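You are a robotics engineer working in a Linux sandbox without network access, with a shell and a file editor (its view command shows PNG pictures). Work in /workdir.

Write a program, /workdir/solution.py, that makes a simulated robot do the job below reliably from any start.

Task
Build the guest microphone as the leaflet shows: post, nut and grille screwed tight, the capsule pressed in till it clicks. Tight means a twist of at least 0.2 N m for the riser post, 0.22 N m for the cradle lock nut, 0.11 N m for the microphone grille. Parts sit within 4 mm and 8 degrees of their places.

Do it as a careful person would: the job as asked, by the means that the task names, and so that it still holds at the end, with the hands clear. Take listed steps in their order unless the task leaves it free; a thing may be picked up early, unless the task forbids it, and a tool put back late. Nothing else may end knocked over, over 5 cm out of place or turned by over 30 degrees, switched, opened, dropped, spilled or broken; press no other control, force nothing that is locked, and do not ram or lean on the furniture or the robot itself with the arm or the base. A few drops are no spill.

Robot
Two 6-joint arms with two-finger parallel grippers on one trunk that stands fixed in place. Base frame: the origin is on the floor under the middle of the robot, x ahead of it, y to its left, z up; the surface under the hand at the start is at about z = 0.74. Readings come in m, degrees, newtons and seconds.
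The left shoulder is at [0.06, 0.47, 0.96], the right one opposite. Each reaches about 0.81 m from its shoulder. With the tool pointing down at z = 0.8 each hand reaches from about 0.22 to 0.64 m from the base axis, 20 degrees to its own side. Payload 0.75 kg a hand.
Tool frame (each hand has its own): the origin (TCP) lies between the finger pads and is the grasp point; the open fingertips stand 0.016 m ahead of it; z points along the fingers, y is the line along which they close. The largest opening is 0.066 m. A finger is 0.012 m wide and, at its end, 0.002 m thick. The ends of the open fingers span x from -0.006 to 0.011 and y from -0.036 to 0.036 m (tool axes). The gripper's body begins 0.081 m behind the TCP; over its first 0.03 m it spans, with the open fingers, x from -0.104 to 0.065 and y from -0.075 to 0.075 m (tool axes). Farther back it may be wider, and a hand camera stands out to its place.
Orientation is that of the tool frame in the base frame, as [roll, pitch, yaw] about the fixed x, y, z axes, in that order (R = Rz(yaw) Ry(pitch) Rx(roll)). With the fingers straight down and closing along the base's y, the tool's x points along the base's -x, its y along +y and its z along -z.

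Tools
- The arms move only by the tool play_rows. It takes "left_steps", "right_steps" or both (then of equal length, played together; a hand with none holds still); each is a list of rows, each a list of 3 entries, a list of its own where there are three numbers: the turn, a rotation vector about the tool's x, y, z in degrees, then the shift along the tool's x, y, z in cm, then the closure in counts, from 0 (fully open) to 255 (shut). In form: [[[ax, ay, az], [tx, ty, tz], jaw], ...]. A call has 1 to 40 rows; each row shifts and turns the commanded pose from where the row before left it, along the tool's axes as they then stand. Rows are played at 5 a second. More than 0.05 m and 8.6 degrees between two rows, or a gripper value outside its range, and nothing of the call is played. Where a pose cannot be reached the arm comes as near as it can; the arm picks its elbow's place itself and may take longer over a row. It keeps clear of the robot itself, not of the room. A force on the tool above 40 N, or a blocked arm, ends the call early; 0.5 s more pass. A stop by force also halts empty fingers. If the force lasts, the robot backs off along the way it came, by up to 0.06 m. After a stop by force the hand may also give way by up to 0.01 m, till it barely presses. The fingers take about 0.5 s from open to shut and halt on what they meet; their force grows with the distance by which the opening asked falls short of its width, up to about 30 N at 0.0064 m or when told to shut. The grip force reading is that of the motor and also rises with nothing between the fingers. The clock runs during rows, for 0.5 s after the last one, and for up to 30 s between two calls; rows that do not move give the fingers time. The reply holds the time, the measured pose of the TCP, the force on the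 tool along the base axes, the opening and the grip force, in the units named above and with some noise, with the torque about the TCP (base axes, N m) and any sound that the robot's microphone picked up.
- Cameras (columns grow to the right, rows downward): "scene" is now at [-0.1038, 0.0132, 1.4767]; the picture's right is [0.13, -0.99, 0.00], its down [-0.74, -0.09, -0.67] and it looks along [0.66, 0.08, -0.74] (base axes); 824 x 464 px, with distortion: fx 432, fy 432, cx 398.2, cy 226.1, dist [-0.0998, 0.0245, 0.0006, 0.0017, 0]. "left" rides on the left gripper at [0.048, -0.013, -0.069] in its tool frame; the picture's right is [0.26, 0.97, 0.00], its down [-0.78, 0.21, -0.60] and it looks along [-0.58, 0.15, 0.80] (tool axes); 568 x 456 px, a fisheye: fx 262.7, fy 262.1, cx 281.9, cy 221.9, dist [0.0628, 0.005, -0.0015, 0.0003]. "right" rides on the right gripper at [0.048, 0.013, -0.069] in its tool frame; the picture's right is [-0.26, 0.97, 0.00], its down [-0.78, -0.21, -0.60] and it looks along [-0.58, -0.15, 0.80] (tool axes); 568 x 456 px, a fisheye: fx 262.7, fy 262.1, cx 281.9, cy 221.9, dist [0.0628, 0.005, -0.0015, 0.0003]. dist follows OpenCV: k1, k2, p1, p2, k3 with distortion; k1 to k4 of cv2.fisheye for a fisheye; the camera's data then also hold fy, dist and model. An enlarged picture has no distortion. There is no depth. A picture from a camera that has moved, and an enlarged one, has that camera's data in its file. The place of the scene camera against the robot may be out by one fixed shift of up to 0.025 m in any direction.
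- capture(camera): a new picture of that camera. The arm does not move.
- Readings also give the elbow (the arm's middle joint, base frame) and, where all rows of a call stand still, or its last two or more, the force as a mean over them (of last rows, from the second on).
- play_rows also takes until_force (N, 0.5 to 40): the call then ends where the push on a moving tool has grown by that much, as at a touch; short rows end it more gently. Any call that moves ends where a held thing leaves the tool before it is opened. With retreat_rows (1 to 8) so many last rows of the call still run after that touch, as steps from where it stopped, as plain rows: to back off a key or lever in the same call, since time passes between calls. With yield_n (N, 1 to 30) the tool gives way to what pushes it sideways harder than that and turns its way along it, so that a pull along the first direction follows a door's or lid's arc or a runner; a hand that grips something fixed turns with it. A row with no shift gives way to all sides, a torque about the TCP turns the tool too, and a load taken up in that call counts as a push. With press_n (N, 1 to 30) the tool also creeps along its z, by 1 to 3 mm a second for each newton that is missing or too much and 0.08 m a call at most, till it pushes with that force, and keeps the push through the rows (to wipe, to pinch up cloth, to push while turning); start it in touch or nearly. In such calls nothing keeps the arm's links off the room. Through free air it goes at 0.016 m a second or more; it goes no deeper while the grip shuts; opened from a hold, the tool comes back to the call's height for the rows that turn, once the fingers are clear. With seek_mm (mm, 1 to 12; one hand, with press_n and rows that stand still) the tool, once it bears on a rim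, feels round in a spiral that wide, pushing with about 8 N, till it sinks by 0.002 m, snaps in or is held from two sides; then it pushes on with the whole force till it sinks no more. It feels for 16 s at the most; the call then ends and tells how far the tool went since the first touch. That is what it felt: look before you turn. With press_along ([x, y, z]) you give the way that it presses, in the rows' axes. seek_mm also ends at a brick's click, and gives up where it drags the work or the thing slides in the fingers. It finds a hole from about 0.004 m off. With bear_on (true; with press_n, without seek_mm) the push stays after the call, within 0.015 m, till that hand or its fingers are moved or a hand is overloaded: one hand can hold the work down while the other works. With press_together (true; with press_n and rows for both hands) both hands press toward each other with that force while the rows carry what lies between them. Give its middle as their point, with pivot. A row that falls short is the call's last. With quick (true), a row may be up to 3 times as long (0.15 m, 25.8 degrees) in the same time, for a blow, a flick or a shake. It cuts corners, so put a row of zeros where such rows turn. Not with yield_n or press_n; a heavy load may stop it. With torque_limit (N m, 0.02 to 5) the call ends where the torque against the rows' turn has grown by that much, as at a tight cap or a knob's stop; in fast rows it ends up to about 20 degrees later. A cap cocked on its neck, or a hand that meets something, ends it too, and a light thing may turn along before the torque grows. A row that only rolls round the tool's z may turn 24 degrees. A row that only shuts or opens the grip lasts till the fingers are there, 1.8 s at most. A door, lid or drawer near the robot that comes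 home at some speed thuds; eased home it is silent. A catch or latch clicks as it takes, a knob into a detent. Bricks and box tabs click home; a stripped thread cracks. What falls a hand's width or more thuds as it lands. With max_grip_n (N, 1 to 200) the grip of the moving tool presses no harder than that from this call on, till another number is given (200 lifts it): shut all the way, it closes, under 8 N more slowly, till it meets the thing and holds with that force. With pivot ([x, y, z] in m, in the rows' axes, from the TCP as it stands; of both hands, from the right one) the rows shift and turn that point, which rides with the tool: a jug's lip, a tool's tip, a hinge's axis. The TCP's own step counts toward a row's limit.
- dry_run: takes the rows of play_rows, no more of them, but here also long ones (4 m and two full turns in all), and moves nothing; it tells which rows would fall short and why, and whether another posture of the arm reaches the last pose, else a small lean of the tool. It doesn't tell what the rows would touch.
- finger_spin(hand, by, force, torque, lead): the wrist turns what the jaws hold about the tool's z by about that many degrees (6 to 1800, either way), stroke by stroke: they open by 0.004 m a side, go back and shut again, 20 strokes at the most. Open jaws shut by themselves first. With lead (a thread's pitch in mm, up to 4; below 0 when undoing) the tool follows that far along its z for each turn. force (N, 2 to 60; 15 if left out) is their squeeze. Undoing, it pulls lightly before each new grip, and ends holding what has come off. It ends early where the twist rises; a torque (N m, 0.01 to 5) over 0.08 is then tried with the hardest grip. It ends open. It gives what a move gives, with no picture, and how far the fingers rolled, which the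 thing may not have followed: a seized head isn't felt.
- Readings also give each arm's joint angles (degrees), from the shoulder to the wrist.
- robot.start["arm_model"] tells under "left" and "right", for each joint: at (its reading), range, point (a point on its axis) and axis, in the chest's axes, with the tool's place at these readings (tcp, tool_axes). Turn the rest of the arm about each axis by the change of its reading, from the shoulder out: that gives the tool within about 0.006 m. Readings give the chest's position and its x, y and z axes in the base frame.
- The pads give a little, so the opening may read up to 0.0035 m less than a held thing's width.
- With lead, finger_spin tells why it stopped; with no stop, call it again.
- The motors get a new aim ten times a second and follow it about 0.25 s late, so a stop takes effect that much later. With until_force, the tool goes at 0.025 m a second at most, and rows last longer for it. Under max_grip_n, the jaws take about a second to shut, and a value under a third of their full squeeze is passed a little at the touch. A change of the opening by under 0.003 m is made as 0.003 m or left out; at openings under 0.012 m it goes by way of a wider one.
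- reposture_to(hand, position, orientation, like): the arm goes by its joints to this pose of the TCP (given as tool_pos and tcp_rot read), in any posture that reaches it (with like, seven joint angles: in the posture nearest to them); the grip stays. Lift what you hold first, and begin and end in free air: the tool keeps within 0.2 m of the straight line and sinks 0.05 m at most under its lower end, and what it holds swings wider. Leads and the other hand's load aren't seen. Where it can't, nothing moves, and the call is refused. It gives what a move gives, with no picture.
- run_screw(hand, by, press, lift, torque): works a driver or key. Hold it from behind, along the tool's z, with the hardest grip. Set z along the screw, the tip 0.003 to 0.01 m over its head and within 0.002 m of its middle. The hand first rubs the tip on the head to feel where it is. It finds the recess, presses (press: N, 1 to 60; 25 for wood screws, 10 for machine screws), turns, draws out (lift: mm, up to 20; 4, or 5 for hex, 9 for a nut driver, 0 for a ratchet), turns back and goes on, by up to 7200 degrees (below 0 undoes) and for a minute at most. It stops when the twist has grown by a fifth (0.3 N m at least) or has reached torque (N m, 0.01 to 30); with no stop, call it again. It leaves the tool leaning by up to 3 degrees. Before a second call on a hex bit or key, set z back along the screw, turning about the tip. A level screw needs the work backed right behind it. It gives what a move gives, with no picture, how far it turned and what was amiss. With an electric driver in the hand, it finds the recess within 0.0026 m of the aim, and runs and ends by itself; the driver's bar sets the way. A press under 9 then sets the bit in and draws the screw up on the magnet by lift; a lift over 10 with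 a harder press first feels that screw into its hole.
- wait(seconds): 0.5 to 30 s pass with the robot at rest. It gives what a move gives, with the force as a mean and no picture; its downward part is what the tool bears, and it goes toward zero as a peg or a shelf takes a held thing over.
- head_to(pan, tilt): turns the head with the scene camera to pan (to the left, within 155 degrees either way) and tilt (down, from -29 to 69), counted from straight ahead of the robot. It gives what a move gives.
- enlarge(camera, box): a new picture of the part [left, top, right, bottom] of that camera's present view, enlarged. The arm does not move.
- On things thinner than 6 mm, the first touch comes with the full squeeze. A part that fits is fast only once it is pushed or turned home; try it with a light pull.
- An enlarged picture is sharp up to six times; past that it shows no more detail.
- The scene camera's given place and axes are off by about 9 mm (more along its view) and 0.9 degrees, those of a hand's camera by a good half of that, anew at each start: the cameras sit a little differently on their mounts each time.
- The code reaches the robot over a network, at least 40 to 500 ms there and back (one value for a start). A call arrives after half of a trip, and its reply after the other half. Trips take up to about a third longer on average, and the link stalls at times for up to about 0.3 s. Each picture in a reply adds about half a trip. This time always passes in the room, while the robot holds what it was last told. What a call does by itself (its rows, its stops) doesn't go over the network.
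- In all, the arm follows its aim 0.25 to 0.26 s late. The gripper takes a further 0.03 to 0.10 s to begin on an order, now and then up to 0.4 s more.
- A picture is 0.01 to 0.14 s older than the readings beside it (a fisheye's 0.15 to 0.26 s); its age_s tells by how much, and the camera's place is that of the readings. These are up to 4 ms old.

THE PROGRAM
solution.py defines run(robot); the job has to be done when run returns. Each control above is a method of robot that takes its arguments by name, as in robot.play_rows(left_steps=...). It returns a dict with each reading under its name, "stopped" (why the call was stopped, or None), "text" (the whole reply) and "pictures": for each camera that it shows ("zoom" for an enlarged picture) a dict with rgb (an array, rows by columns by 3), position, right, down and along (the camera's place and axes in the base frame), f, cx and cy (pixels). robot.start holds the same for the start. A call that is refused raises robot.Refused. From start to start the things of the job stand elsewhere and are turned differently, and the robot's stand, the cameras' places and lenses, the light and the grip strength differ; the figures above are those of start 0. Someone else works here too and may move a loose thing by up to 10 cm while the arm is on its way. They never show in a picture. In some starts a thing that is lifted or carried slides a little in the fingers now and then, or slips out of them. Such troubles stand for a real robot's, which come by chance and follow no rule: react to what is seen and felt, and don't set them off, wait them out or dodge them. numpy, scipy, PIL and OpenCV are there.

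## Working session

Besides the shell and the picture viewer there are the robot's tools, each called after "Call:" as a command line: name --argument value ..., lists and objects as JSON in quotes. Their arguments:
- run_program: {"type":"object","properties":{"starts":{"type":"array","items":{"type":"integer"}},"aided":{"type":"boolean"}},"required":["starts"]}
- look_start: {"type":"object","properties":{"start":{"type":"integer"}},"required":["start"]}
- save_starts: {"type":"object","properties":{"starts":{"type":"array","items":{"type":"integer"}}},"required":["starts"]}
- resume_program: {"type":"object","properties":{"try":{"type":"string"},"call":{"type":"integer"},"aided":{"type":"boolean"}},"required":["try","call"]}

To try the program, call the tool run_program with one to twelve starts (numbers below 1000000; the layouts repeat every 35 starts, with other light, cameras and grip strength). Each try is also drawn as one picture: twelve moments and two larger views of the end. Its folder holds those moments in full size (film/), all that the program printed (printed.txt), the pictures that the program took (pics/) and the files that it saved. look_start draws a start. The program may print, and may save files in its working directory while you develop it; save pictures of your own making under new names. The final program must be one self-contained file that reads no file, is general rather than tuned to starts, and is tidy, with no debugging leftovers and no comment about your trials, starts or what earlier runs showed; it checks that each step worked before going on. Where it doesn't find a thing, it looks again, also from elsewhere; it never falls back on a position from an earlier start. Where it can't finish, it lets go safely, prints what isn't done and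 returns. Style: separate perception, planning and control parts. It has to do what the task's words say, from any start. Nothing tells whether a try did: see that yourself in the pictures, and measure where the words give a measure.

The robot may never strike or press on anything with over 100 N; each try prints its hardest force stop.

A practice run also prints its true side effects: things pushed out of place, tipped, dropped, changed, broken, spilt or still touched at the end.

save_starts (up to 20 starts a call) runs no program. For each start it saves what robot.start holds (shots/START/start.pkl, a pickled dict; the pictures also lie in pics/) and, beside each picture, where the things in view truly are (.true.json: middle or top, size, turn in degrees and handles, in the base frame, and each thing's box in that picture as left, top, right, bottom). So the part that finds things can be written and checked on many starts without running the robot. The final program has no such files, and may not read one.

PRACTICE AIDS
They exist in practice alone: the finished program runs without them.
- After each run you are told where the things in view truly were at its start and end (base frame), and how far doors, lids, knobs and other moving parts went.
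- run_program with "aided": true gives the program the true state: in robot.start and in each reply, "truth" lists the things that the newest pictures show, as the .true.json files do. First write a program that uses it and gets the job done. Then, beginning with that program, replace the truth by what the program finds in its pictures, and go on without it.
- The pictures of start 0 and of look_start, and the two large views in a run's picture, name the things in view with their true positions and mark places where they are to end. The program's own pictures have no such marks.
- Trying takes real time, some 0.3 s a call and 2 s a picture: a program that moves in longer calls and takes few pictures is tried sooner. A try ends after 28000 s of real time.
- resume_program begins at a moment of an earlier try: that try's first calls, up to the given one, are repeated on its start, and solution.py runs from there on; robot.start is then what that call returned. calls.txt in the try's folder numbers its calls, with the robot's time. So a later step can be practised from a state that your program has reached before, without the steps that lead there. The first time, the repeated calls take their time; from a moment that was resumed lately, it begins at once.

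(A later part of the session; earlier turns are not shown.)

```bash
cd /workdir/dev; cat src/l_skills.py
```

```text
# =============================================================================
# Control: looking about, and moving parts
# =============================================================================

def seat_level(name):
    """The belief that shows a part to be at its seat. The bare stud of the post looks much like the nut."""
    return 0.52 if name == "nut" else 0.42


class Mover:
    """Finds parts and moves them with either arm, while the other one watches."""

    def __init__(self, robot):
        self.link = Link(robot)
        self.arms, self.sight = self.link.arms, Sight(self.link)
        self.tried, self.put_aside = set(), set()

    @property
    def world(self):
        return self.sight.world

    def missing(self):
        return [name for name in TINTS if name not in self.world]

    def other(self, arm):
        return next(each for each in self.arms.values() if each is not arm)

    def room(self, arm, *left_out, watched=False, joints=None):
        """An arm's obstacles, with the other arm as it stands, as it will stand when it watches, or at some joints."""
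        other = self.other(arm)
        things = [body for body in self.world.others(*left_out) if body is not arm.held]
        joints = watch_joints(other, self.world) if watched and not other.steadying else joints
        return Room(self.world, arm, things + other.bodies(joints))

    def rooms(self, *left_out):
        return {hand: self.room(arm, *left_out, watched=True) for hand, arm in self.arms.items() if not arm.steadying}

    def travel(self, arm, joints):
        if abs(arm.joints - joints).max() > 3:
            load = Body("load", arm.held.shape, arm.in_hand) if arm.held else None
            arm.follow(self.room(arm).route(arm.joints, joints, arm.opening, load), rest=2)
        else:
            arm.follow([joints], learn=0.7, rest=2)

    def stand_by(self, arm):
        joints = watch_joints(arm, self.world)
        if abs(arm.joints - joints).max() > 4 and not arm.steadying:
            arm.open(rest=0)
            self.travel(arm, joints)
            self.sight.locate(arm)

    def approach(self, arm, pose, opening, *left_out):
        """Brings the open hand to the pose from which it slides straight in to a grasp."""
        arm.open(opening, rest=0)
        self.travel(arm, arm.model.joints(way_out(self.room(arm, *left_out), pose, opening)))

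    def let_go(self, arm, opening):
        arm.relax()
        arm.open(opening)
        arm.drop()
        arm.steadying = False
        arm.glide(way_out(self.room(arm), arm.pose, opening), rest=2, learn=0.5)

    def prepare(self):
        """Finds the board and what lies on it, and how the hands and their cameras truly stand."""
        for arm in self.arms.values():
            arm.follow([park_joints(arm)])
        views = self.sight.find_board()
        for level in (SURE, LIKELY):
            self.sight.survey(self.missing(), views, level)
        views = [view for arm in self.arms.values() for view in self.calibrate(arm) if view]
        self.sight.survey(self.missing(), views, SURE)

    def calibrate(self, arm):
        """Lets a hand's camera look at the fingers, and at the board from several places. Returns its views."""
        views, mounted = [], False
        for joints in vantages(arm):
            self.travel(arm, joints)
            mounted = mounted or self.sight.find_camera(arm) > LIKELY
            if mounted:
                views.append(self.sight.locate(arm))
        if len(arm.model.sightings) < 4:
            raise Trouble(f"the {arm.hand} camera does not make out the fingers and the board")
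        self.travel(arm, park_joints(arm))
        return views

    def find(self, name):
        """Looks for a thing at its seat, from where the hands are, from the head, and then from all over the board."""
        if name in self.tried and self.find_at_seat(name):
            return
        for views in self.lookouts():
            self.sight.survey([name], views, LIKELY if views[0].mount is self.sight.overview.mount else 0.56)
            if name in self.world:
                return
        raise Trouble(f"the {name} is not found")

    def find_at_seat(self, name):
        for arm in self.arms.values():
            self.stand_by(arm)
        self.world.put(name, self.world.seat(name))
        heights = [self.world.on_seat(name, share * PARTS[name].guide) for share in (0.5, 1)]
        best = self.sight.examine(self.arms["left"], self.world[name], spread(2, 3), spread([4, 4, 6], 9), True, heights)
        if best < seat_level(name) + 0.08 or self.world.sunken(name):
            self.world.forget(name)
        return name in self.world

    def lookouts(self):
        views = list(filter(None, map(self.sight.locate, self.arms.values())))
        if views:
            yield views
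        for arm in self.arms.values():
            self.travel(arm, park_joints(arm))
        yield self.sight.halves()
        for arm in self.arms.values():
            arm.open(rest=0)
            for joints in vantages(arm):
                if self.room(arm).clearance(joints, FULL_GAP) > 0.02:
                    self.travel(arm, joints)
                    yield from ([view] for view in [self.sight.locate(arm)] if view)
            self.travel(arm, park_joints(arm))

    def lift_for(self, name):
        """How far a part has to be lifted to be clear of all else."""
        if PARTS[name].base in self.world and self.world.misfit(name)[0] < 0.02:
            return max(PARTS[name].clear - self.world.misfit(name)[1] + 0.012, 0.02)
        return HOVER

    def stand_of(self, name):
        return Stand(self.rooms(), name, self.world[name].pose, self.lift_for(name))

    def move(self, name):
        """Takes a part to its seat, or, if no one grasp serves for that, a step nearer to it."""
        start, rooms = self.stand_of(name), self.rooms(name)
        seat = Stand(rooms, name, self.world.seat(name), PARTS[name].clear + 0.012, final=True)
        sides, kinds = side_stands(self.world, rooms, name), grasp_kinds(name, GRIPS, ODD_GRIPS)
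        self.carry(name, plan_move(start, seat, sides, grasp_kinds(name, GRIPS)) or plan_move(start, seat, sides, kinds)
                   or plan_step(start, tipping_stands(self.world, rooms, name), kinds))

    def set_aside(self, name):
        """Moves a part to a free place that is easy to reach."""
        start, sides = self.stand_of(name), side_stands(self.world, self.rooms(name), name)
        self.carry(name, plan_step(start, sides, grasp_kinds(name, GRIPS))
                   or plan_step(start, sides, grasp_kinds(name, GRIPS, ODD_GRIPS)))

    def forestall(self, name):
        """Sets a part aside if the growing microphone would shut it in. Tells whether there was no need."""
        if name not in self.world:
            self.find(name)
        kinds, costs = grasp_kinds(name, GRIPS, ODD_GRIPS), []
        for world in (self.world.foreseen(name), self.world):
            rooms = {hand: Room(world, arm, world.others()) for hand, arm in self.arms.items()}
            costs.append(Stand(rooms, name, world[name].pose).least_cost(kinds, 2.5))
            if costs[0] < 2.5:
                return True
        if costs[0] > costs[1] + 1:
            self.set_aside(name)
        return not costs[0] > costs[1] + 1

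    def make_room(self, place):
        """Sets the loose part aside that is nearest to a place, but for the one that is right there."""
        spans = {name: np.linalg.norm((self.world[name].middle - place)[:2]) for name in self.world.loose()
                 if not self.world[name].carrier and name not in self.put_aside}
        near = sorted((name for name in spans if 0.015 < spans[name] < 0.2), key=spans.get)
        if near:
            self.put_aside.add(near[0])
            self.set_aside(near[0])

    def carry(self, name, grasps):
        """Takes a part with the first of two grasps, and sets it where the second one has it."""
        if grasps is None:
            raise Cramped(f"no grasp of the {name} is free", self.world[name].middle)
        taken, placed = grasps
        arm = taken.arm
        try:
            if not self.grasp(taken):
                return
            arm.glide(shifted(arm.pose, taken.stand.rise * UP), learn=0.5)
            self.insert(placed) if placed.stand.final else self.set_down(placed)
        except Trouble as trouble:
            taken.shun()
            if arm.held and not isinstance(trouble, Slip) and self.still_holds(arm, taken.grip):
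                self.put_back(taken)
            raise
        self.let_go(arm, placed.opening)
        elsewhere = [self.world[name].pose]
        if placed.stand.final:
            self.world[name].pose = self.world.on_seat(name, PARTS[name].stop)
        self.check(arm, name, elsewhere)

    def still_holds(self, arm, grip):
        """Feels whether the load is still between the fingers, and forgets it if it is not."""
        arm.shut(grip.force)
        if arm.gap < 0.4 * grip.width:
            self.world.forget(arm.drop().name)
        return arm.held is not None

    def check(self, arm, name, elsewhere=(), level=0.42):
        """Measures a part anew, or the barrel that it is fixed to. It is lost if it is not seen about where it was."""
        body, place = self.world[name], self.world[name].middle
        flat = body.middle[2] < FOOT_Z + 0.04 and not self.world.over_foot(body.middle) and \
            abs(self.world.outside(body.middle)) > body.shape.radius
        if name in self.world.built and name in PERIODS:
            best = self.sight.examine(arm, body, self.world.play()[body], SWIVEL)
        elif name in self.world.built:
            best = self.sight.examine(arm, self.world["barrel"], ROCKING / 4, ROCKING)
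        elif flat and apply(body.pose, body.shape.corners)[:, 2].min() < BOARD_Z + 4 * MM:
            rest_on_ground(self.world, body, body.middle + UP)
            best = self.sight.examine(arm, body, spread([3, 3, 0.3], [2, 2, 4]), spread([9, 9, 0.3], [2, 2, 8]), False)
        else:
            best = self.sight.examine(arm, body, spread(2, 3), spread([4, 4, 6], 9), elsewhere=elsewhere)
        if best < level or self.world.sunken(name):
            self.world.forget(name)
            self.world.misses.append((name, place))
            raise Trouble(f"the {name} is not where it was thought to be")

    def grasp(self, grasp):
        """Closes a hand on a part. Tells whether it has, or has found the part too far off for this grasp."""
        arm, grip, body = grasp.arm, grasp.grip, self.world[grasp.stand.name]
        self.stand_by(self.other(arm))
        arm.open(grasp.opening, rest=0)
        planned = grasp.stand.pose @ grasp.pose
        self.travel(arm, arm.model.joints(shifted(planned, grasp.stand.rise * UP)))
        self.check(arm, body.name)
        pose = body.pose @ grasp.pose
        off = twist_between(planned, pose)
        if np.linalg.norm(off[:3]) > 0.015 or np.linalg.norm(off[3:]) > 12 or self.world.engaged(body.name):
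            return False
        if not reachable(arm, pose, 0.012) or self.room(arm).clearance(arm.model.joints(pose), grasp.opening, MM) < 0:
            return False
        arm.glide(shifted(pose, max(grasp.stand.rise - 0.01, 0.015) * UP), learn=0.8)
        arm.glide(shifted(pose, 6 * MM * UP), learn=0.6)
        arm.glide(shifted(pose, 1.5 * MM * UP), learn=0.4)
        if not arm.settle(shifted(pose, 0.4 * MM * UP), 1.2 * MM, 1.2 * MM, GRIP_POINT, 4) and \
                max(np.abs(arm.miss(pose, GRIP_POINT))) > 3 * MM:
            raise Trouble(f"the fingers do not get round the {body.name}")
        if grip.pinch and body.axis[2] > 0.9:
            arm.open(grip.width - grip.pinch, 4)
        else:
            arm.shut(grip.force)
        if not grip.fits(arm.gap):
            raise Trouble(f"the fingers have not closed on the {body.name}")
        across = (apply(body.pose, apply(grasp.pose, GRIP_POINT)) - apply(arm.pose, GRIP_POINT)) @ arm.pose[:3, 1]
        body.pose = shifted(body.pose, -across * arm.pose[:3, 1])
        arm.take(body)
        return True

    def check_load(self, arm, soft):
        """Measures how a part lies in the hand. A soft one is out of round there, and is borne out less well."""
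        body, frame = arm.held, arm.pose @ make_pose(GRIP_POINT)
        near, wide = (spread_about(frame, body.place, deviation)
                      for deviation in (spread([2, 0.7, 2], [1.5, 3, 1.5]), spread([4, 0.7, 4], [2, 9, 2])))
        if self.sight.examine(arm, body, near, wide) < (0.22 if soft else 0.5):
            raise Trouble(f"the {body.name} is not seen in the hand")

    def reach_over(self, placed, goal, height):
        """Brings the load to a height over a goal, and returns the hand pose that sets it on the goal."""
        arm = placed.arm
        for _ in range(2):
            before = aligned(arm, goal() @ placed.pose, goal())
            self.travel(arm, arm.model.joints(shifted(before, (height + 0.024) * UP)))
            arm.glide(shifted(before, (height + 9 * MM) * UP), learn=0.7, rest=2)
            self.check_load(arm, placed.grip.soft)
            pose = aligned(arm, goal() @ placed.pose, goal())
            joints = arm.model.joints(pose)
            if joint_margin(joints) < -2 or self.room(arm).clearance(joints, arm.gap, MM) < -2 * MM:
                raise Trouble(f"the {arm.held.name} has shifted too far in the hand")
            if np.linalg.norm(twist_between(before, pose)[:3]) < 6 * MM:
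                break
        return pose

    def set_down(self, placed):
        """Sets the load down at a stand."""
        self.touch_down(placed.arm, self.reach_over(placed, lambda: placed.stand.pose, 0.01))

    def put_back(self, taken):
        """Sets the load down where it was taken from, as it now lies in the hand."""
        arm, pose = taken.arm, taken.stand.pose @ taken.pose
        lows = [apply(part, arm.held.shape.corners)[:, 2].min() for part in (taken.stand.pose, pose @ arm.in_hand)]
        pose = shifted(pose, max(lows[0] - lows[1], 0) * UP)
        if self.world.misfit(taken.stand.name)[0] < 0.02:
            arm.glide(shifted(arm.pose, self.lift_for(taken.stand.name) * UP), learn=0)
        self.travel(arm, arm.model.joints(shifted(pose, taken.stand.rise * UP)))
        self.touch_down(arm, pose)
        self.let_go(arm, taken.opening)

    def touch_down(self, arm, pose):
        arm.settle(shifted(pose, 7 * MM * UP), 1.5 * MM, 2 * MM, GRIP_POINT, 3)
        arm.lower(pose, 6 * MM, -2 * MM, 2.7 * MM, GRIP_POINT)

    def insert(self, placed):
        """Lowers the load to its seat, or to the thread or the catch that holds it up."""
        arm, name = placed.arm, placed.stand.name
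        part = PARTS[name]
        self.tried.add(name)
        top, inside = part.guide + 2.5 * MM, part.guide - 7.5 * MM
        for _ in range(4):
            pose = self.reach_over(placed, lambda: self.world.seat(name), part.clear)
            point = arm.in_hand[:3, 3]
            if part.guide < part.clear:
                arm.settle(shifted(pose, (part.clear + 3 * MM) * UP), MM, 1.5 * MM, point, 4)
            if part.slides:
                arm.settle(shifted(pose, (part.guide + 2 * MM) * UP), 0.6 * MM, 1.2 * MM, point, 12)
                return
            for _ in range(2):
                arm.settle(shifted(pose, top * UP), 0.5 * MM, 1.3 * MM, point)
                arm.lower(pose, top, inside, 2.5 * MM, point)
                if arm.feel(pose, part.guide, point) < part.guide - 3.5 * MM:
                    if arm.lower(pose, inside, min(part.stop, inside), 6 * MM, point) < part.stop + 6 * MM:
                        arm.lower(pose, part.stop, part.stop - 3 * MM, 3 * MM, point)
                    return
                arm.glide(shifted(pose, (top + 3 * MM) * UP), learn=0)
            arm.glide(shifted(pose, (part.clear + 8 * MM) * UP), learn=0)
        raise Trouble(f"the {name} does not go in")

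    def release(self, arm):
        """Lets go of whatever a hand holds, as low as there is room for, and backs off from what it is near."""
        room = self.room(arm)
        if arm.held:
            load, pose = Body("load", arm.held.shape, arm.in_hand), arm.pose
            while joint_margin(joints := arm.model.joints(shifted(pose, -4 * MM * UP))) > 0 and \
                    room.clearance(joints, arm.gap, MM, load) > 0:
                pose = shifted(pose, -4 * MM * UP)
            arm.glide(pose, learn=0)
        if arm.held or arm.steadying or room.clearance(arm.joints, arm.gap) < 0.015:
            self.let_go(arm, min(arm.gap + 0.012, FULL_GAP))

    def review(self):
        """Looks over the board from the head, and anew for whatever is no longer where it was."""
        for arm in self.arms.values():
            arm.open(rest=0)
            self.travel(arm, park_joints(arm))
        self.sight.recheck(self.sight.halves())
```

```bash
cd /workdir/dev; cat src/m_fitter.py src/n_job.py
```

```text
# =============================================================================
# Control: screwing, swivelling and pressing
# =============================================================================

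HIGH_LEANS, LOW_LEANS = (35, 40, 45, 30, 50, 55, 60, 65), (50, 45, 55, 40, 60)


class Fitter(Mover):
    """Works on parts that already stand on the microphone."""

    def on_axis(self, name, height):
        return apply(self.world.seat(name), height * UP)

    def height(self, name):
        return self.world.misfit(name)[1]

    def measure(self, arm, name):
        """Measures a part that stands on its thread."""
        best = self.sight.examine(arm, self.world[name], spread([0.5, 0.5, 1.5], [1, 1, 0.01]), spread([1, 1, 3], 2))
        if name in self.world.built:
            self.world[name].offset = self.world.nominal(self.world[name])
        elif best < seat_level(name) or self.world.sunken(name):
            self.check(arm, name, level=seat_level(name))
        if not self.world.engaged(name):
            raise Trouble(f"the {name} does not stand straight on its thread")

    def best_orbit(self, name, grip, spare, span, rooms=None):
        points = [self.on_axis(name, grip.heights[0] + above) for above in (max(self.height(name), 0), 0)]
        leans = LOW_LEANS if grip is TIGHT_GRIPS["post"] else HIGH_LEANS
        return plan_orbit(rooms or self.rooms(name, "washer").values(), points, grip.width + spare, leans, span)

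    def take_orbit(self, name, grip, spare, span):
        """Brings a hand round a threaded part, at the start of the orbit on which it best turns it."""
        orbit = self.best_orbit(name, grip, spare, span)
        self.stand_by(self.other(orbit.arm))
        point = self.on_axis(name, grip.heights[0] + max(self.height(name), 0))
        self.approach(orbit.arm, orbit.pose(point, orbit.first), orbit.opening)
        self.measure(orbit.arm, name)
        pose = orbit.pose(self.on_axis(name, grip.heights[0] + max(self.height(name), 0)), orbit.first)
        for share in (0.3, 0):
            orbit.arm.glide(shifted(nudged(pose, share * twist_between(pose, orbit.arm.pose)), 2 * MM * UP), learn=0.7)
        return orbit

    def steady_foot(self, name, grip, spare, span):
        """Puts one hand on the foot, if that leaves the other one room to turn a part."""
        options = []
        for arm in self.arms.values():
            holder = self.other(arm)
            with contextlib.suppress(Cramped):
                orbit = self.best_orbit(name, grip, spare, span, [self.room(arm, name, "washer", watched=True)])
                busy = Room(self.world, holder, orbit.bodies(self.on_axis(name, grip.heights[0])))
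                pose = plan_foothold(self.room(holder, "foot", watched=True), busy, self.world["foot"])
                room = self.room(arm, name, "washer", joints=holder.model.joints(pose))
                orbit = self.best_orbit(name, grip, spare, span, [room])
                if orbit.span > 44 and orbit.lean < 56:
                    bend = arm.model.joints(orbit.pose(self.on_axis(name, 0), orbit.first))[2]
                    options.append((min(bend, 60) + orbit.span - abs(orbit.lean - 40), holder, pose))
        if options:
            with contextlib.suppress(Cramped):
                self.hold_foot(*max(options, key=lambda option: option[0])[1:])

    def take_steadied_orbit(self, name, grip, spare, span):
        """Takes an orbit with the other hand on the foot, if there is room for both."""
        self.steady_foot(name, grip, spare, span)
        with contextlib.suppress(Cramped):
            if self.best_orbit(name, grip, spare, span).span > 44:
                return self.take_orbit(name, grip, spare, span)
        for arm in self.arms.values():
            self.release(arm)
        return self.take_orbit(name, grip, spare, span)

    def take_hold(self, orbit, point, heading, force, tries=3):
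        orbit.arm.settle(orbit.pose(point, heading), 1.2 * MM, 1.3 * MM, GRIP_POINT, tries)
        orbit.arm.shut(force)

    def go_back(self, orbit, point, start, end):
        """Lets go at one heading, and takes the open hand round to another."""
        orbit.arm.relax()
        orbit.arm.open(orbit.opening)
        orbit.arm.follow(orbit.arc(point, start, end), learn=0.7, rest=2)

    def run_down(self, name, rest):
        """Turns a part down its thread with long, light strokes, till it stands rest above its seat.

        The first strokes bear down harder, as the part is loose till the thread has caught.
        """
        if self.height(name) < rest + 0.3 * MM:
            return
        grip, idle = SPIN_GRIPS[name], 0
        orbit = self.take_orbit(name, grip, 10 * MM, 100)
        gain = PITCH * orbit.span / 360
        while self.height(name) > rest + 0.5 * gain:
            before = self.height(name)
            loose = before > PARTS[name].stop - 1.1 * MM
            strokes = int(np.clip((before - rest) / gain, 1, 2 if loose else 5))
            for stroke in range(strokes):
                point = self.on_axis(name, grip.heights[0] + before - stroke * gain)
                self.take_hold(orbit, point, orbit.first, LIGHT, 6 if loose else 3)
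                orbit.arm.follow(orbit.arc(point, orbit.first, orbit.last), 0.8, learn=0, push=4 if loose else 1)
                self.go_back(orbit, point, orbit.last, orbit.first)
            self.measure(orbit.arm, name)
            idle = idle + strokes if before - self.height(name) < 0.3 * strokes * gain else 0
            if idle > 9 or idle > 1 and self.height(name) < rest + MM:
                break
        self.let_go(orbit.arm, orbit.opening)
        if self.height(name) > rest + MM:
            raise Trouble(f"the {name} does not go down its thread")

    def tighten(self, name, force, times):
        """Turns a part by its flats till it has stood still, and forced the fingers open, some times in a row.

        The squeeze on the flats limits the twist to about one and a half times what is asked for.
        """
        grip, stalls, lift = TIGHT_GRIPS[name], 0, 0.0
        orbit = self.take_steadied_orbit(name, grip, 7.5 * MM, 60)
        arm, heading = orbit.arm, orbit.first
        for _ in range(12 + 2 * times):
            point = self.on_axis(name, grip.heights[0] + lift)
            self.take_hold(orbit, point, heading, force)
            if arm.gap < grip.width - 3 * MM or lift > 3.5 * MM:
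                raise Trouble(f"the fingers have not closed on the {name}")
            if arm.gap > grip.width + 3 * MM:
                lift, end = lift + MM, heading
            else:
                end, forced, carried = self.tug(orbit, point, heading, 2 if name == "post" else 0)
                stalls, heading = 0 if carried else stalls + forced, orbit.square_to(end + 16 * forced)
            if stalls == times:
                self.let_go(arm, orbit.opening)
                if self.other(arm).steadying:
                    self.let_go(self.other(arm), FOOTHOLD_GAP)
                return
            self.go_back(orbit, point + lift * UP, end, heading)
            self.measure(arm, name)
        raise Trouble(f"the {name} does not come tight")

    def tug(self, orbit, point, heading, push):
        """One stroke in small steps, which ends where the fingers are forced off the flats.

        Returns the heading at its end, whether they were, and whether the part has gone along for a good way.
        """
        arm, gaps = orbit.arm, [orbit.arm.gap]
        for start, heading in orbit.steps(heading, 5):
            arm.follow(orbit.arc(point, start, heading), 0.5, learn=0, push=push)
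            gaps.append(arm.gap)
            if abs(gaps[-1] - gaps[-2]) > 2 * MM:
                return heading, False, False
            if gaps[-1] > min(gaps) + 0.7 * MM:
                break
        return heading, gaps[-1] > min(gaps) + 0.7 * MM, sum(gap < min(gaps) + 0.4 * MM for gap in gaps) > 5

    def loosen(self, name):
        """Undoes a tight part by about a quarter of a turn."""
        grip = TIGHT_GRIPS[name]
        orbit = self.take_orbit(name, grip, 7.5 * MM, 60)
        point = self.on_axis(name, grip.heights[0])
        for _ in range(2):
            self.go_back(orbit, point, orbit.first, orbit.last)
            self.take_hold(orbit, point, orbit.last, FIRM)
            orbit.arm.follow(orbit.arc(point, orbit.last, orbit.first), 0.4, learn=0)
        self.let_go(orbit.arm, orbit.opening)

    def wring(self, name):
        """Turns a round part on in small steps against the other hand, till both feel a tight thread in two grips."""
        grip, proofs = TIGHT_GRIPS[name], 0
        orbit = self.take_orbit(name, grip, 10 * MM, 70)
        arm, holder = orbit.arm, self.other(orbit.arm)
        for _ in range(12):
            point, felt, tight = self.on_axis(name, grip.heights[0]), [], False
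            idle = holder.torque(point)
            self.take_hold(orbit, point, orbit.first, SNUG)
            for start, end in orbit.steps(orbit.first, 3.5):
                arm.follow(orbit.arc(point, start, end), 0.5, learn=0, push=2)
                felt.append(min(idle - holder.torque(point), arm.twist(point) + 0.05))
                tight = felt[-1] > 0.19 or sum(twist > 0.145 for twist in felt) > 3
                if tight:
                    break
            proofs = proofs + 1 if tight else 0
            if proofs == 2:
                self.let_go(arm, orbit.opening)
                return
            self.go_back(orbit, point, end, orbit.first)
            self.measure(arm, name)
        raise Trouble(f"the {name} does not come tight")

    def hold_foot(self, arm, pose):
        """Bears down on the foot with two fingertips, so that it neither slides nor turns."""
        self.stand_by(self.other(arm))
        arm.open(FOOTHOLD_GAP, rest=2)
        self.travel(arm, arm.model.joints(shifted(pose, 0.02 * UP)))
        self.sight.locate(arm)
        for height in (10 * MM, 3 * MM):
            arm.glide(shifted(pose, height * UP), learn=0.7)
        arm.steadying = True
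        for push in range(4, 25, 4):
            arm.glide(pose, learn=0, push=push, rest=2)
            if arm.force[2] > 13:
                break

    def hold_barrel(self):
        """Takes the barrel by its tail, so that it cannot turn along. Returns the arm that holds it."""
        barrel, tail, opening = self.world["barrel"], TAIL_GRIP.heights[0] * UP, TAIL_GRIP.width + 12 * MM
        planned = apply(barrel.pose, tail)
        arm, pose = plan_hold(self.rooms("barrel").values(), planned, opening)
        self.stand_by(self.other(arm))
        self.approach(arm, pose, opening)
        self.sight.examine(arm, barrel, self.world.play()[barrel], ROCKING)
        self.close_in(arm, shifted(pose, apply(barrel.pose, tail) - planned))
        arm.shut()
        if abs(arm.gap - TAIL_GRIP.width) > 3.5 * MM:
            raise Trouble("the fingers have not closed on the barrel")
        arm.steadying = True
        return arm

    def take_to_swivel(self, name, turn, leans=LEANS):
        """Closes a hand on a part that is built in, to turn it by an angle or a share of it. Returns both."""
        body = self.world[name]
        kinds = [kind for kind in grasp_kinds(name, SWIVEL_GRIPS) if kind[2] in leans]
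        start = Stand(self.rooms(), name, body.pose, 0.02)
        for limit in (50, 30, 15):
            turn = np.clip(turn, -limit, limit)
            end = Stand(self.rooms(name), name, turned(body.pose, rot_z(turn), body.place), 0.02, final=True)
            grasp, _ = cheapest_move(start, end, kinds) or (None, None)
            if grasp:
                self.stand_by(self.other(grasp.arm))
                self.approach(grasp.arm, body.pose @ grasp.pose, grasp.opening)
                self.check(grasp.arm, name)
                self.close_in(grasp.arm, body.pose @ grasp.pose)
                grasp.arm.shut(LIGHT)
                return grasp, limit
        raise Cramped(f"no grasp to turn the {name} by is free", body.place)

    def swivel(self, name, lead=0.0, within=2.0):
        """Turns a part about its axis till it faces the way it should, or lead short of that."""
        body = self.world[name]
        for _ in range(9):
            if abs(lead - self.world.misfit(name)[3]) < within:
                return
            grasp, limit = self.take_to_swivel(name, lead - self.world.misfit(name)[3])
            arm, turn = grasp.arm, np.clip(lead - self.world.misfit(name)[3], -limit, limit)
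            angles = np.linspace(0, turn + np.sign(turn) * 0.7, int(abs(turn) / 5) + 2)[1:]
            arm.follow([arm.model.joints(turned(arm.pose, rot_z(angle), body.place)) for angle in angles], 0.2, 0, 2)
            self.let_go(arm, FULL_GAP if name == "flag" else grasp.opening)
            body.pose = turned(body.pose, rot_z(turn), body.place)
            self.check(arm, name)
        if abs(lead - self.world.misfit(name)[3]) > within + 2:
            raise Trouble(f"the {name} does not turn to its place")

    def close_in(self, arm, pose):
        """Slides the open hand in to a pose."""
        arm.glide(nudged(pose, 0.2 * twist_between(pose, arm.pose)), learn=0.7)
        arm.settle(pose, 0.8 * MM, 1.2 * MM, GRIP_POINT, 5)

    def press_home(self, name):
        """Presses a part down that has stuck on its way: where it stands highest, or else on both sides."""
        body, (radius, top) = self.world[name], PARTS[name].rim
        for attempt in range(7):
            if self.world.seated(name) or not self.world.engaged(name):
                break
            cocked = self.world.misfit(name)[2] > 5.5
            spot = top * UP + cocked * radius * unit(body.pose[2, :3] * [1, 1, 0])
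            level = self.on_axis(name, top)[2] - attempt * 0.5 * MM
            self.press(name, spot, 0 if cocked else max(2 * radius - 2 * MM, 0), level)
        if not self.world.seated(name):
            raise Trouble(f"the {name} does not go down to its seat")

    def click_home(self, name):
        """Presses a part into its catch. Without the click, only its height can show that it is in."""
        for _ in range(3):
            clicked = self.press(name, PARTS[name].rim[1] * UP, 0)
            sideways, height, _, _ = self.world.misfit(name)
            if sideways < 4 * MM and height < (1 if clicked else 0.45) * PARTS[name].stop:
                return
        raise Trouble(f"the {name} does not click in")

    def press(self, name, spot, gap, level=0.0):
        """Presses ever harder about a spot of a part, with the fingertips a gap apart, till they are down to a level.

        It ends early at a click, and tells whether there was one.
        """
        body = self.world[name]
        arm, pose = plan_press(self.rooms(name).values(), apply(body.pose, spot), gap)
        self.stand_by(self.other(arm))
        arm.open(gap, rest=0)
        self.travel(arm, arm.model.joints(shifted(pose, HOVER * UP)))
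        self.check(arm, name)
        pose = shifted(pose, apply(body.pose, spot) - apply(pose, FINGERTIP))
        arm.glide(shifted(pose, 0.012 * UP), learn=0.7)
        arm.settle(shifted(pose, 4 * MM * UP), 0.8 * MM, 1.5 * MM, FINGERTIP, 5)
        self.link.sounds.clear()
        correction, force = np.zeros(3), 1.0
        for _ in range(24):
            before = apply(arm.pose, FINGERTIP)
            arm.glide(shifted(pose, correction + min(arm.miss(pose, FINGERTIP)[1], 0) * UP), learn=0, push=force, rest=2)
            tip = apply(arm.pose, FINGERTIP)
            down = tip[2] < level + (1.5 if force > 10 else -0.3) * MM
            if down or self.link.heard("snap", "click") or force > 31 or arm.force[2] > 30:
                break
            correction += 0.4 * (apply(pose, FINGERTIP) - tip) * [1, 1, 0]
            force += 2.5 if before[2] - tip[2] < 0.8 * MM else 1
        arm.relax()
        arm.glide(shifted(pose, HOVER * UP), learn=0.5, rest=2)
        arm.open()
        before, body.pose = body.pose, self.world.on_seat(name)
        self.check(arm, name, [before])
        return self.link.heard("snap", "click")


# =============================================================================
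# The job
# =============================================================================

PATIENCE = 4800


class Job(Fitter):
    """Builds the parts in one after the other, and checks each before it goes on."""

    def __init__(self, robot):
        super().__init__(robot)
        self.trouble, self.flaws, self.lockings, self.locked = None, [], 0, False

    def persist(self, step, attempts):
        """Repeats a step till it tells that it is done, and sorts things out after each trouble."""
        for _ in range(attempts):
            if self.link.time > PATIENCE:
                raise Trouble("the job takes too long")
            try:
                if self.trouble:
                    self.recover()
                if step():
                    return
            except Trouble as trouble:
                print(f"Trying again: {trouble}.")
                self.trouble = trouble
        raise self.trouble or Trouble("a part does not get to its place")

    def recover(self):
        trouble, self.trouble = self.trouble, None
        for arm in self.arms.values():
            self.release(arm)
        self.review()
        if isinstance(trouble, Cramped):
            self.make_room(trouble.place)

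    def find_foot(self):
        if "foot" not in self.world:
            self.find("foot")
        return True

    def build(self, name):
        """Takes a part one step further. Tells whether it is built in."""
        if name not in self.world:
            self.find(name)
        if not self.world.engaged(name):
            self.move(name)
            return False
        self.world[name].ride(self.world[PARTS[name].base])
        special = {"post": self.screw_post, "nut": self.screw_nut, "capsule": self.click_home, "grille": self.screw_grille}
        special.get(name, self.press_home)(name)
        self.world.build_in(name)
        return True

    def screw_post(self, name):
        self.run_down(name, 0.7 * MM)
        self.tighten(name, FIRM, 4)

    def screw_nut(self, name):
        self.run_down(name, 0.7 * MM)
        for _ in range(3):
            if self.lock_cradle(min(2.5 + 0.6 * self.lockings, 5.5), self.locked):
                return
        raise Trouble("the cradle does not stay the right way round")

    def lock_cradle(self, within, anew):
        """Tightens the nut, anew after undoing it. Tells whether the cradle has stayed the right way round.

        It does not if the post yields and takes it along.
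        """
        if anew:
            self.unlock_cradle()
        if not self.locked:
            self.swivel("cradle", 2 if self.lockings else 1, 1.5)
        self.tighten("nut", TIGHT, 2)
        self.locked, self.lockings = True, self.lockings + 1
        self.check(self.arms["left"], "cradle")
        return abs(self.world.misfit("cradle")[3] + 0.5) < within

    def unlock_cradle(self):
        grasp, _ = self.take_to_swivel("cradle", 0, range(50, 91, 5))
        grasp.arm.steadying = True
        self.loosen("nut")
        self.locked = False
        self.let_go(grasp.arm, grasp.opening)

    def screw_grille(self, name):
        holder = self.hold_barrel()
        self.run_down(name, 0.5 * MM)
        self.wring(name)
        self.let_go(holder, TAIL_GRIP.width + 12 * MM)

    def secure_nut(self):
        """Tightens the nut once more, and the post through it, as work on the cradle's end may have eased them."""
        if not self.lock_cradle(4, False):
            try:
                self.lock_cradle(4, True)
            except Cramped:
                if not self.locked:
                    raise
                for arm in self.arms.values():
                    self.release(arm)
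        return True

    def look_at(self, name):
        for arm in self.arms.values():
            self.stand_by(arm)
        self.check(self.arms["right"], name)

    def square_flag(self):
        """Turns the flag back, which the barrel has taken along while the grille was screwed on."""
        self.look_at("flag")
        self.swivel("flag", within=3.5)
        return True

    def settle_barrel(self):
        """Presses the barrel down by the grille if it stands high or askew. Tells whether there was no need."""
        self.look_at("barrel")
        _, height, tilt, _ = self.world.misfit("barrel")
        if height < 1.3 * MM and tilt < 2.3:
            return True
        top = PARTS["grille"].rim[1]
        self.press("grille", top * UP, 0, self.on_axis("barrel", PARTS["grille"].place[2] + top)[2])
        return False

    def finish_off(self):
        """Puts right what screwing the grille on may have upset."""
        for step, flaw in ((self.secure_nut, "the nut may be loose"), (self.square_flag, "the flag may be turned"),
                           (self.settle_barrel, "the barrel may be askew")):
            try:
                self.persist(step, 4)
            except Trouble:
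                self.flaws.append(flaw)

    def assemble(self):
        self.prepare()
        self.persist(self.find_foot, 3)
        for name in PARTS:
            with contextlib.suppress(Trouble):
                self.persist(lambda: self.forestall(name), 3)
        for name in PARTS:
            self.persist(lambda: self.build(name), 14)
            if name == "grille":
                self.finish_off()

    def stand_down(self):
        """Lets go and takes both hands away from the work."""
        for arm in self.arms.values() if self.world else ():
            try:
                self.release(arm)
                arm.open(rest=0)
                self.travel(arm, park_joints(arm))
            except Trouble as trouble:
                print(f"The {arm.hand} arm stays where it is: {trouble}.")


def run(robot):
    job = Job(robot)
    try:
        job.assemble()
    except Trouble as trouble:
        print(f"Giving up: {trouble}.")
    job.stand_down()
    flaws = job.flaws + [f"the {name} is not built in" for name in PARTS if not job.world or name not in job.world.built]
    print(f"Not done: {', '.join(flaws)}." if flaws else "The microphone is built.")
```

```bash
cd /workdir/dev; cat src/h_paths.py src/k_arm.py
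```

```text
# =============================================================================
# Planning: clearance and paths
# =============================================================================

class Room:
    """The obstacles of one arm, as clouds of points."""

    def __init__(self, world, arm, bodies):
        self.world, self.arm = world, arm
        bodies = [body for body in bodies if body.name != "board"]
        self.clouds = [apply(body.pose, body.shape.cloud) for body in bodies]
        self.clouds = [cloud[cloud[:, 2] > min(BOARD_Z, cloud[:, 2].max()) - MM] for cloud in self.clouds]
        self.clouds += np.array_split(world.edge() - 1.5 * MM * UP, 16)
        self.middles = np.array([(cloud.min(axis=0) + cloud.max(axis=0)) / 2 for cloud in self.clouds])
        self.radii = np.array([np.linalg.norm(np.ptp(cloud, axis=0)) / 2 for cloud in self.clouds])

    def gap_to(self, shape, pose, enough):
        """The clearance of a shape from the things, the surfaces and the bounds of the work space."""
        corners = apply(pose, shape.corners)
        x, y, z = (corners - self.world["board"].place).T
        plate = np.maximum(corners[:, 0] - 0.19, corners[:, 2] - 0.87)
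        clutter = np.max([y + 0.50, 0.10 - x, z - 0.09, 0.7 * (z + y + 0.505)], axis=0)
        least = min(enough, (corners[:, 2] - self.world.ground(corners, 8 * MM)).min() + 1.5 * MM,
                    0.61 - y.max(), 0.27 - x.max(), plate.min(), clutter.min())
        local = inverse(pose)
        near = np.flatnonzero(shape.distance(apply(local, self.middles)) - self.radii < least)
        if len(near):
            least = min(least, shape.distance(apply(local, np.vstack([self.clouds[k] for k in near]))).min())
        return least

    def clearance(self, joints, gap, enough=0.03, load=None):
        """The least clearance of the arm, counting the bulky links as larger than they are."""
        forearm, pose = self.arm.model.links(joints)
        least = self.gap_to(PALMS[self.arm.hand], pose, enough + 4 * MM) - 4 * MM
        pieces = [(body.shape, body.pose, 0) for body in finger_bodies(pose, gap)] + [(FOREARM, forearm, 10 * MM)]
        if load is not None:
            pieces.append((load.shape, pose @ load.pose, 0))
        for shape, at, extra in pieces:
            if least > 0:
                least = self.gap_to(shape, at, least + extra) - extra
        return least

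    def route(self, start, end, gap, load=None):
        """The shortest path in the joints from start to end that keeps well clear, or as well as can be."""
        for berth, count in ((0.03, 30), (0.012, 90)):
            stops = [*self.retreats(start), *self.retreats(end), *detours(start, end, count)]
            path = self.path_by(start, end, stops, gap, load, berth)
            if path:
                return path
        raise Cramped(f"the {self.arm.hand} arm finds no clear way", self.arm.model.pose(end)[:3, 3])

    def retreats(self, joints):
        """The postures in which the hand has backed off along its fingers."""
        pose = self.arm.model.pose(joints)
        stops = [self.arm.model.joints(shifted(pose, rise * UP - back * pose[:3, 2]))
                 for back, rise in ((0.05, 0), (0.1, 0.02), (0.12, 0.08))]
        return [stop for stop in stops if joint_margin(stop) > 0 and abs(stop - joints).max() < 60]

    def path_by(self, start, end, stops, gap, load, berth):
        """The shortest path by way of some postures that gives all things a berth, or None."""
        ends = [(self.arm.model.pose(joints)[:3, 3], self.clearance(joints, gap, 0.04, load)) for joints in (start, end)]

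        def lack(joints):
            """The share of the allowance that is used up. Near the ends, less clearance is asked for."""
            place = self.arm.model.pose(joints)[:3, 3]
            need = min(berth, *(min(0.8 * free, free) + 0.3 * np.linalg.norm(place - at) for at, free in ends))
            return (need - self.clearance(joints, gap, max(need, MM), load)) / (0.6 * max(need, 0) + 3 * MM)

        stops = [start, end, *stops]
        queue, done = [(0.0, 0.0, (0,), True)], set()
        while queue:
            _, spent, path, checked = heapq.heappop(queue)
            here = stops[path[-1]]
            if path[-1] in done:
                continue
            if not checked:
                worst = 0.0
                for joints in np.linspace(here, stops[path[-2]], int(joint_span(here, stops[path[-2]]) / 2.5) + 2)[:-1]:
                    worst = max(worst, lack(joints)) if worst < 1 else worst
                if worst < 1:
                    spent += 250 * max(worst - 0.1, 0)
                    heapq.heappush(queue, (spent + joint_span(here, end), spent, path, True))
            elif here is end:
                return [stops[k] for k in path[1:]]
            else:
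                done.add(path[-1])
                for k, stop in enumerate(stops):
                    ahead = spent + joint_span(here, stop) + 2
                    heapq.heappush(queue, (ahead + joint_span(stop, end), ahead, (*path, k), False))
        return None


def joint_span(a, b):
    return np.linalg.norm((b - a) * [1, 1, 1, 0.4, 0.5, 0.3])


def detours(start, end, count):
    """Postures that a path may go by: its ends with the arm raised or drawn in, and blends of the two."""
    draw = np.random.default_rng(0).uniform
    blends = start + draw(size=(count, 6)) * (end - start)
    blends[:, :3] += draw([-20, -45, -15], [20, -10, 30], (count, 3))
    raised = [joints + [0, -lift, bend, 0, 0, 0] for joints in (start, end)
              for lift, bend in ((5, 0), (10, 0), (18, 0), (30, 0), (0, -10), (12, 12), (30, 25))]
    return np.clip([*raised, *blends], JOINT_LOW, JOINT_HIGH)


# =============================================================================
# Control: one arm
# =============================================================================

class Link:
    """Passes calls on to the robot, and the readings of each reply to both arms."""

    def __init__(self, robot):
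        self.robot, self.sounds, self.time = robot, [], 0.0
        self.arms = {hand: Arm(self, hand, robot.start) for hand in SIDES}

    def call(self, control, **arguments):
        try:
            reply = getattr(self.robot, control)(**arguments)
        except self.robot.Refused as refusal:
            raise Trouble(f"{control} was refused: {refusal}") from refusal
        self.sounds += [line for line in reply["text"].splitlines() if line.startswith("heard")]
        self.time = reply.get("time_s", self.time)
        for arm in self.arms.values():
            if arm.hand + "_tool_pos" in reply:
                arm.read(reply)
        return reply

    def heard(self, *sounds):
        return any(sound in line for sound in sounds for line in self.sounds)


class Arm:
    """Moves a hand to true poses, against the friction and the sag of its joints.

    A joint comes to rest short of its aim by a slowly changing bias, plus its
    play on the side that it last came from.
    """

    PLAY = np.array([0.08, 0.6, 0.18, 0.08, 0.1, 0.08])
    STIFFNESS = np.array([43, 280, 227, 10.4, 37, 10.4])
    MOST_BIAS = np.array([2, 2, 2, 8, 4, 8.0])
    REVERSAL = np.array([0.05, 0.12, 0.08, 0.2, 0.12, 0.2])

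    def __init__(self, link, hand, start):
        self.link, self.hand, self.model = link, hand, Calibration(hand)
        self.eye = Body(hand + " camera", None, np.eye(4))
        self.jaw, self.held, self.steadying, self.failures = 0, None, False, Counter()
        self.read(start)
        self.aim, self.bias, self.side = self.joints.copy(), np.zeros(6), np.zeros(6)

    def read(self, reply):
        rotation = Rotation.from_euler("xyz", reply[self.hand + "_tcp_rot"], degrees=True).as_matrix()
        self.tool = make_pose(reply[self.hand + "_tool_pos"], rotation)
        self.joints = tool_joints(self.hand, self.tool)
        self.gap, self.squeeze = reply[self.hand + "_finger_gap"], reply[self.hand + "_finger_force"]
        self.force, self.moment = np.array(reply[self.hand + "_ft_force"]), np.array(reply[self.hand + "_moment"])
        self.update()

    def update(self, keep_load=False):
        """Puts the camera where the calibration has it. The load goes along, or stays where it was seen."""
        load = self.held.pose if self.held and keep_load else None
        self.pose = self.model.pose(self.joints)
        self.eye.pose = self.pose @ self.model.camera
        if load is not None:
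            self.held.pose = load

    @property
    def in_hand(self):
        return self.model.camera @ self.held.offset

    def torque(self, point):
        """The clockwise torque that the hand exerts about the vertical through a point."""
        return (self.moment + np.cross(self.pose[:3, 3] - point, self.force))[2]

    def twist(self, point):
        """The same torque for a hand that comes from above, reckoned also from what the last joint bears."""
        return (self.torque(point) + self.moment @ self.pose[:3, 2] / min(self.pose[2, 2], -0.5)) / 2

    def play(self, aims, rest=1, **options):
        """Plays one row for each aim of the joints, then some rows at rest."""
        aims = [*aims, *[aims[-1] if len(aims) else self.aim] * rest]
        rows, last = [], self.aim
        for aim in aims:
            count = int(np.ceil(self.stride(last, aim) / 1.1 + 1e-6))
            for share in np.arange(count):
                before, after = (last + (aim - last) * (share + k) / count for k in (0, 1))
                step = inverse(tool_pose(self.hand, before)) @ tool_pose(self.hand, after)
                rows.append(([vec_of(step[:3, :3]).tolist(), (100 * step[:3, 3]).tolist(), self.jaw], after))
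            last = aim
        for first in range(0, len(rows), 40):
            steps, reached = zip(*rows[first:first + 40])
            reply = self.link.call("play_rows", **{self.hand + "_steps": list(steps)}, **options)
            self.aim = reached[-1]
            if reply["stopped"] or "out of reach" in reply["text"]:
                self.aim = self.joints.copy()
                if "left the tool" in reply["text"]:
                    if self.held:
                        raise Slip(f"the {self.drop().name} left the {self.hand} hand")
                    nearest = np.argmin([abs(aim - self.joints).sum() for aim in aims])
                    return self.play(aims[nearest + 1:] or aims[-1:], 0, **options)
                if reply["stopped"] or self.stride(self.joints, aims[-1]) > 0.5:
                    raise Trouble(f"the {self.hand} arm was stopped: {reply['stopped'] or 'out of reach'}")
                return

    def stride(self, before, after):
        """The size of a step of the joints, in rows at full speed."""
        twist = twist_between(tool_pose(self.hand, before), tool_pose(self.hand, after))
        return max(np.linalg.norm(twist[:3]) / 0.04, np.linalg.norm(twist[3:]) / 7.5, abs(after - before).max() / 12)

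    def follow(self, path, speed=1.0, learn=1.0, rest=1, push=0.0):
        """Goes along a path of joint angles, easing in and out.

        learn is the share of the miss at the end that is put down to bias. push
        is the force with which the fingertips bear down on what holds them up.
        """
        path = np.array([self.joints, *path])
        path = np.vstack([np.linspace(a, b, int(abs(b - a).max() / 5) + 2)[:-1] for a, b in zip(path, path[1:])]
                         + [path[-1]])
        along = np.cumsum([0] + [self.stride(a, b) + 1e-9 for a, b in zip(path, path[1:])])
        count = int(np.ceil(along[-1] / speed + 1))
        ramp = np.minimum(np.minimum(np.arange(count), np.arange(count)[::-1]) + 1, 2.5)
        marks = np.cumsum(ramp) / ramp.sum() * along[-1]
        aims, last = [], self.joints
        for joints in np.array([np.interp(marks, along, column) for column in path.T]).T:
            self.side = np.clip(self.side + (joints - last) / self.REVERSAL, -1, 1)
            lead = self.bias + self.PLAY * self.side + (push * self.give(joints) if push else 0)
            aims.append(np.clip(joints + lead, AIM_LOW, AIM_HIGH))
            last = joints
        self.play(aims, rest)
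        self.bias = np.clip(self.bias + learn * (path[-1] - self.joints), -self.MOST_BIAS, self.MOST_BIAS)

    def relax(self):
        """Takes any push off what the hand touches."""
        self.follow([self.joints], learn=0)

    def give(self, joints):
        """By how much the aims must lead some joint angles for each newton with which the fingertips bear down."""
        heights = np.array([apply(self.model.pose(joints + step), FINGERTIP)[2] for step in (0, *0.01 * np.eye(6))])
        levers = np.degrees((heights[0] - heights[1:]) / 0.01)
        return np.degrees(levers / self.STIFFNESS)

    def line(self, start, end):
        """The joint angles along a straight move of the hand."""
        twist = twist_between(start, end)
        count = int(max(np.linalg.norm(twist[:3]) / 0.01, np.linalg.norm(twist[3:]) / 3)) + 1
        return [self.model.joints(nudged(start, twist * (k + 1) / count)) for k in range(count)]

    def glide(self, pose, speed=0.4, **options):
        self.follow(self.line(self.pose, pose), speed, **options)

    def miss(self, pose, point=(0, 0, 0)):
        """How far a point of the hand lies off from where the pose has it: sideways, and in height."""
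        off = apply(self.pose, point) - apply(pose, point)
        return np.hypot(off[0], off[1]), off[2]

    def settle(self, pose, sideways=0.5 * MM, height=1.0 * MM, point=(0, 0, 0), tries=8):
        """Corrects the hand till it stands at the pose, unless it bears hard on something. Tells whether it does."""
        for _ in range(tries):
            off, above = self.miss(pose, point)
            if off < sideways and abs(above) < height:
                return True
            if np.linalg.norm(self.force) > 20:
                break
            self.glide(pose, learn=0.6)
        return False

    def lower(self, pose, start, end, step, point):
        """Goes down in steps between two heights above a pose, till it is held up. Returns the height reached."""
        for height in np.linspace(start, end, int(np.ceil((start - end) / step - 0.01)) + 1)[1:]:
            self.glide(shifted(pose, height * UP), 0.3, learn=0)
            if self.miss(pose, point)[1] - height > 6 * MM:
                break
        return self.miss(pose, point)[1]

    def feel(self, pose, rim, point):
        """Circles ever wider on a rim with a light push, till the load sinks in. Returns the height reached."""
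        middle = shifted(pose, (rim - 6 * MM) * UP)
        for radius in (1.2 * MM, 2.4 * MM, 3.6 * MM):
            if self.miss(pose, point)[1] < rim - 3.5 * MM:
                break
            circle = [shifted(middle, rot_z(angle) @ [radius, 0, 0]) for angle in range(0, 361, 45)]
            self.follow([self.model.joints(each) for each in (*circle, middle)], 0.05, learn=0)
        return self.miss(pose, point)[1]

    def open(self, gap=FULL_GAP, rest=3):
        """Asks for an opening, and gives the fingers some rows of time."""
        self.jaw = int(np.clip(255 * (1 - gap / FULL_GAP), 0, 255))
        if rest:
            self.play([], rest, max_grip_n=200)

    def shut(self, force=FIRM):
        self.jaw = 255
        self.play([], 5, max_grip_n=force)

    @property
    def opening(self):
        """The widest that the fingers are or will be."""
        return max(self.gap, FULL_GAP * (1 - self.jaw / 255))

    def take(self, body):
        """Notes that a part is now between the fingers."""
        self.held = body
        body.ride(self.eye)

    def drop(self):
        body, self.held = self.held, None
        if body:
            body.ride(None)
        return body

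    def bodies(self, joints=None):
        """The hand and the forearm, as they stand or at other joint angles."""
        forearm, pose = self.model.links(self.joints if joints is None else joints)
        carrier = self.eye if joints is None else None
        pose = pose if carrier is None else self.eye.pose @ inverse(self.model.camera)
        return [*finger_bodies(pose, self.gap, carrier), Body("palm", PALMS[self.hand], pose, carrier),
                Body("forearm", FOREARM, forearm)]
```

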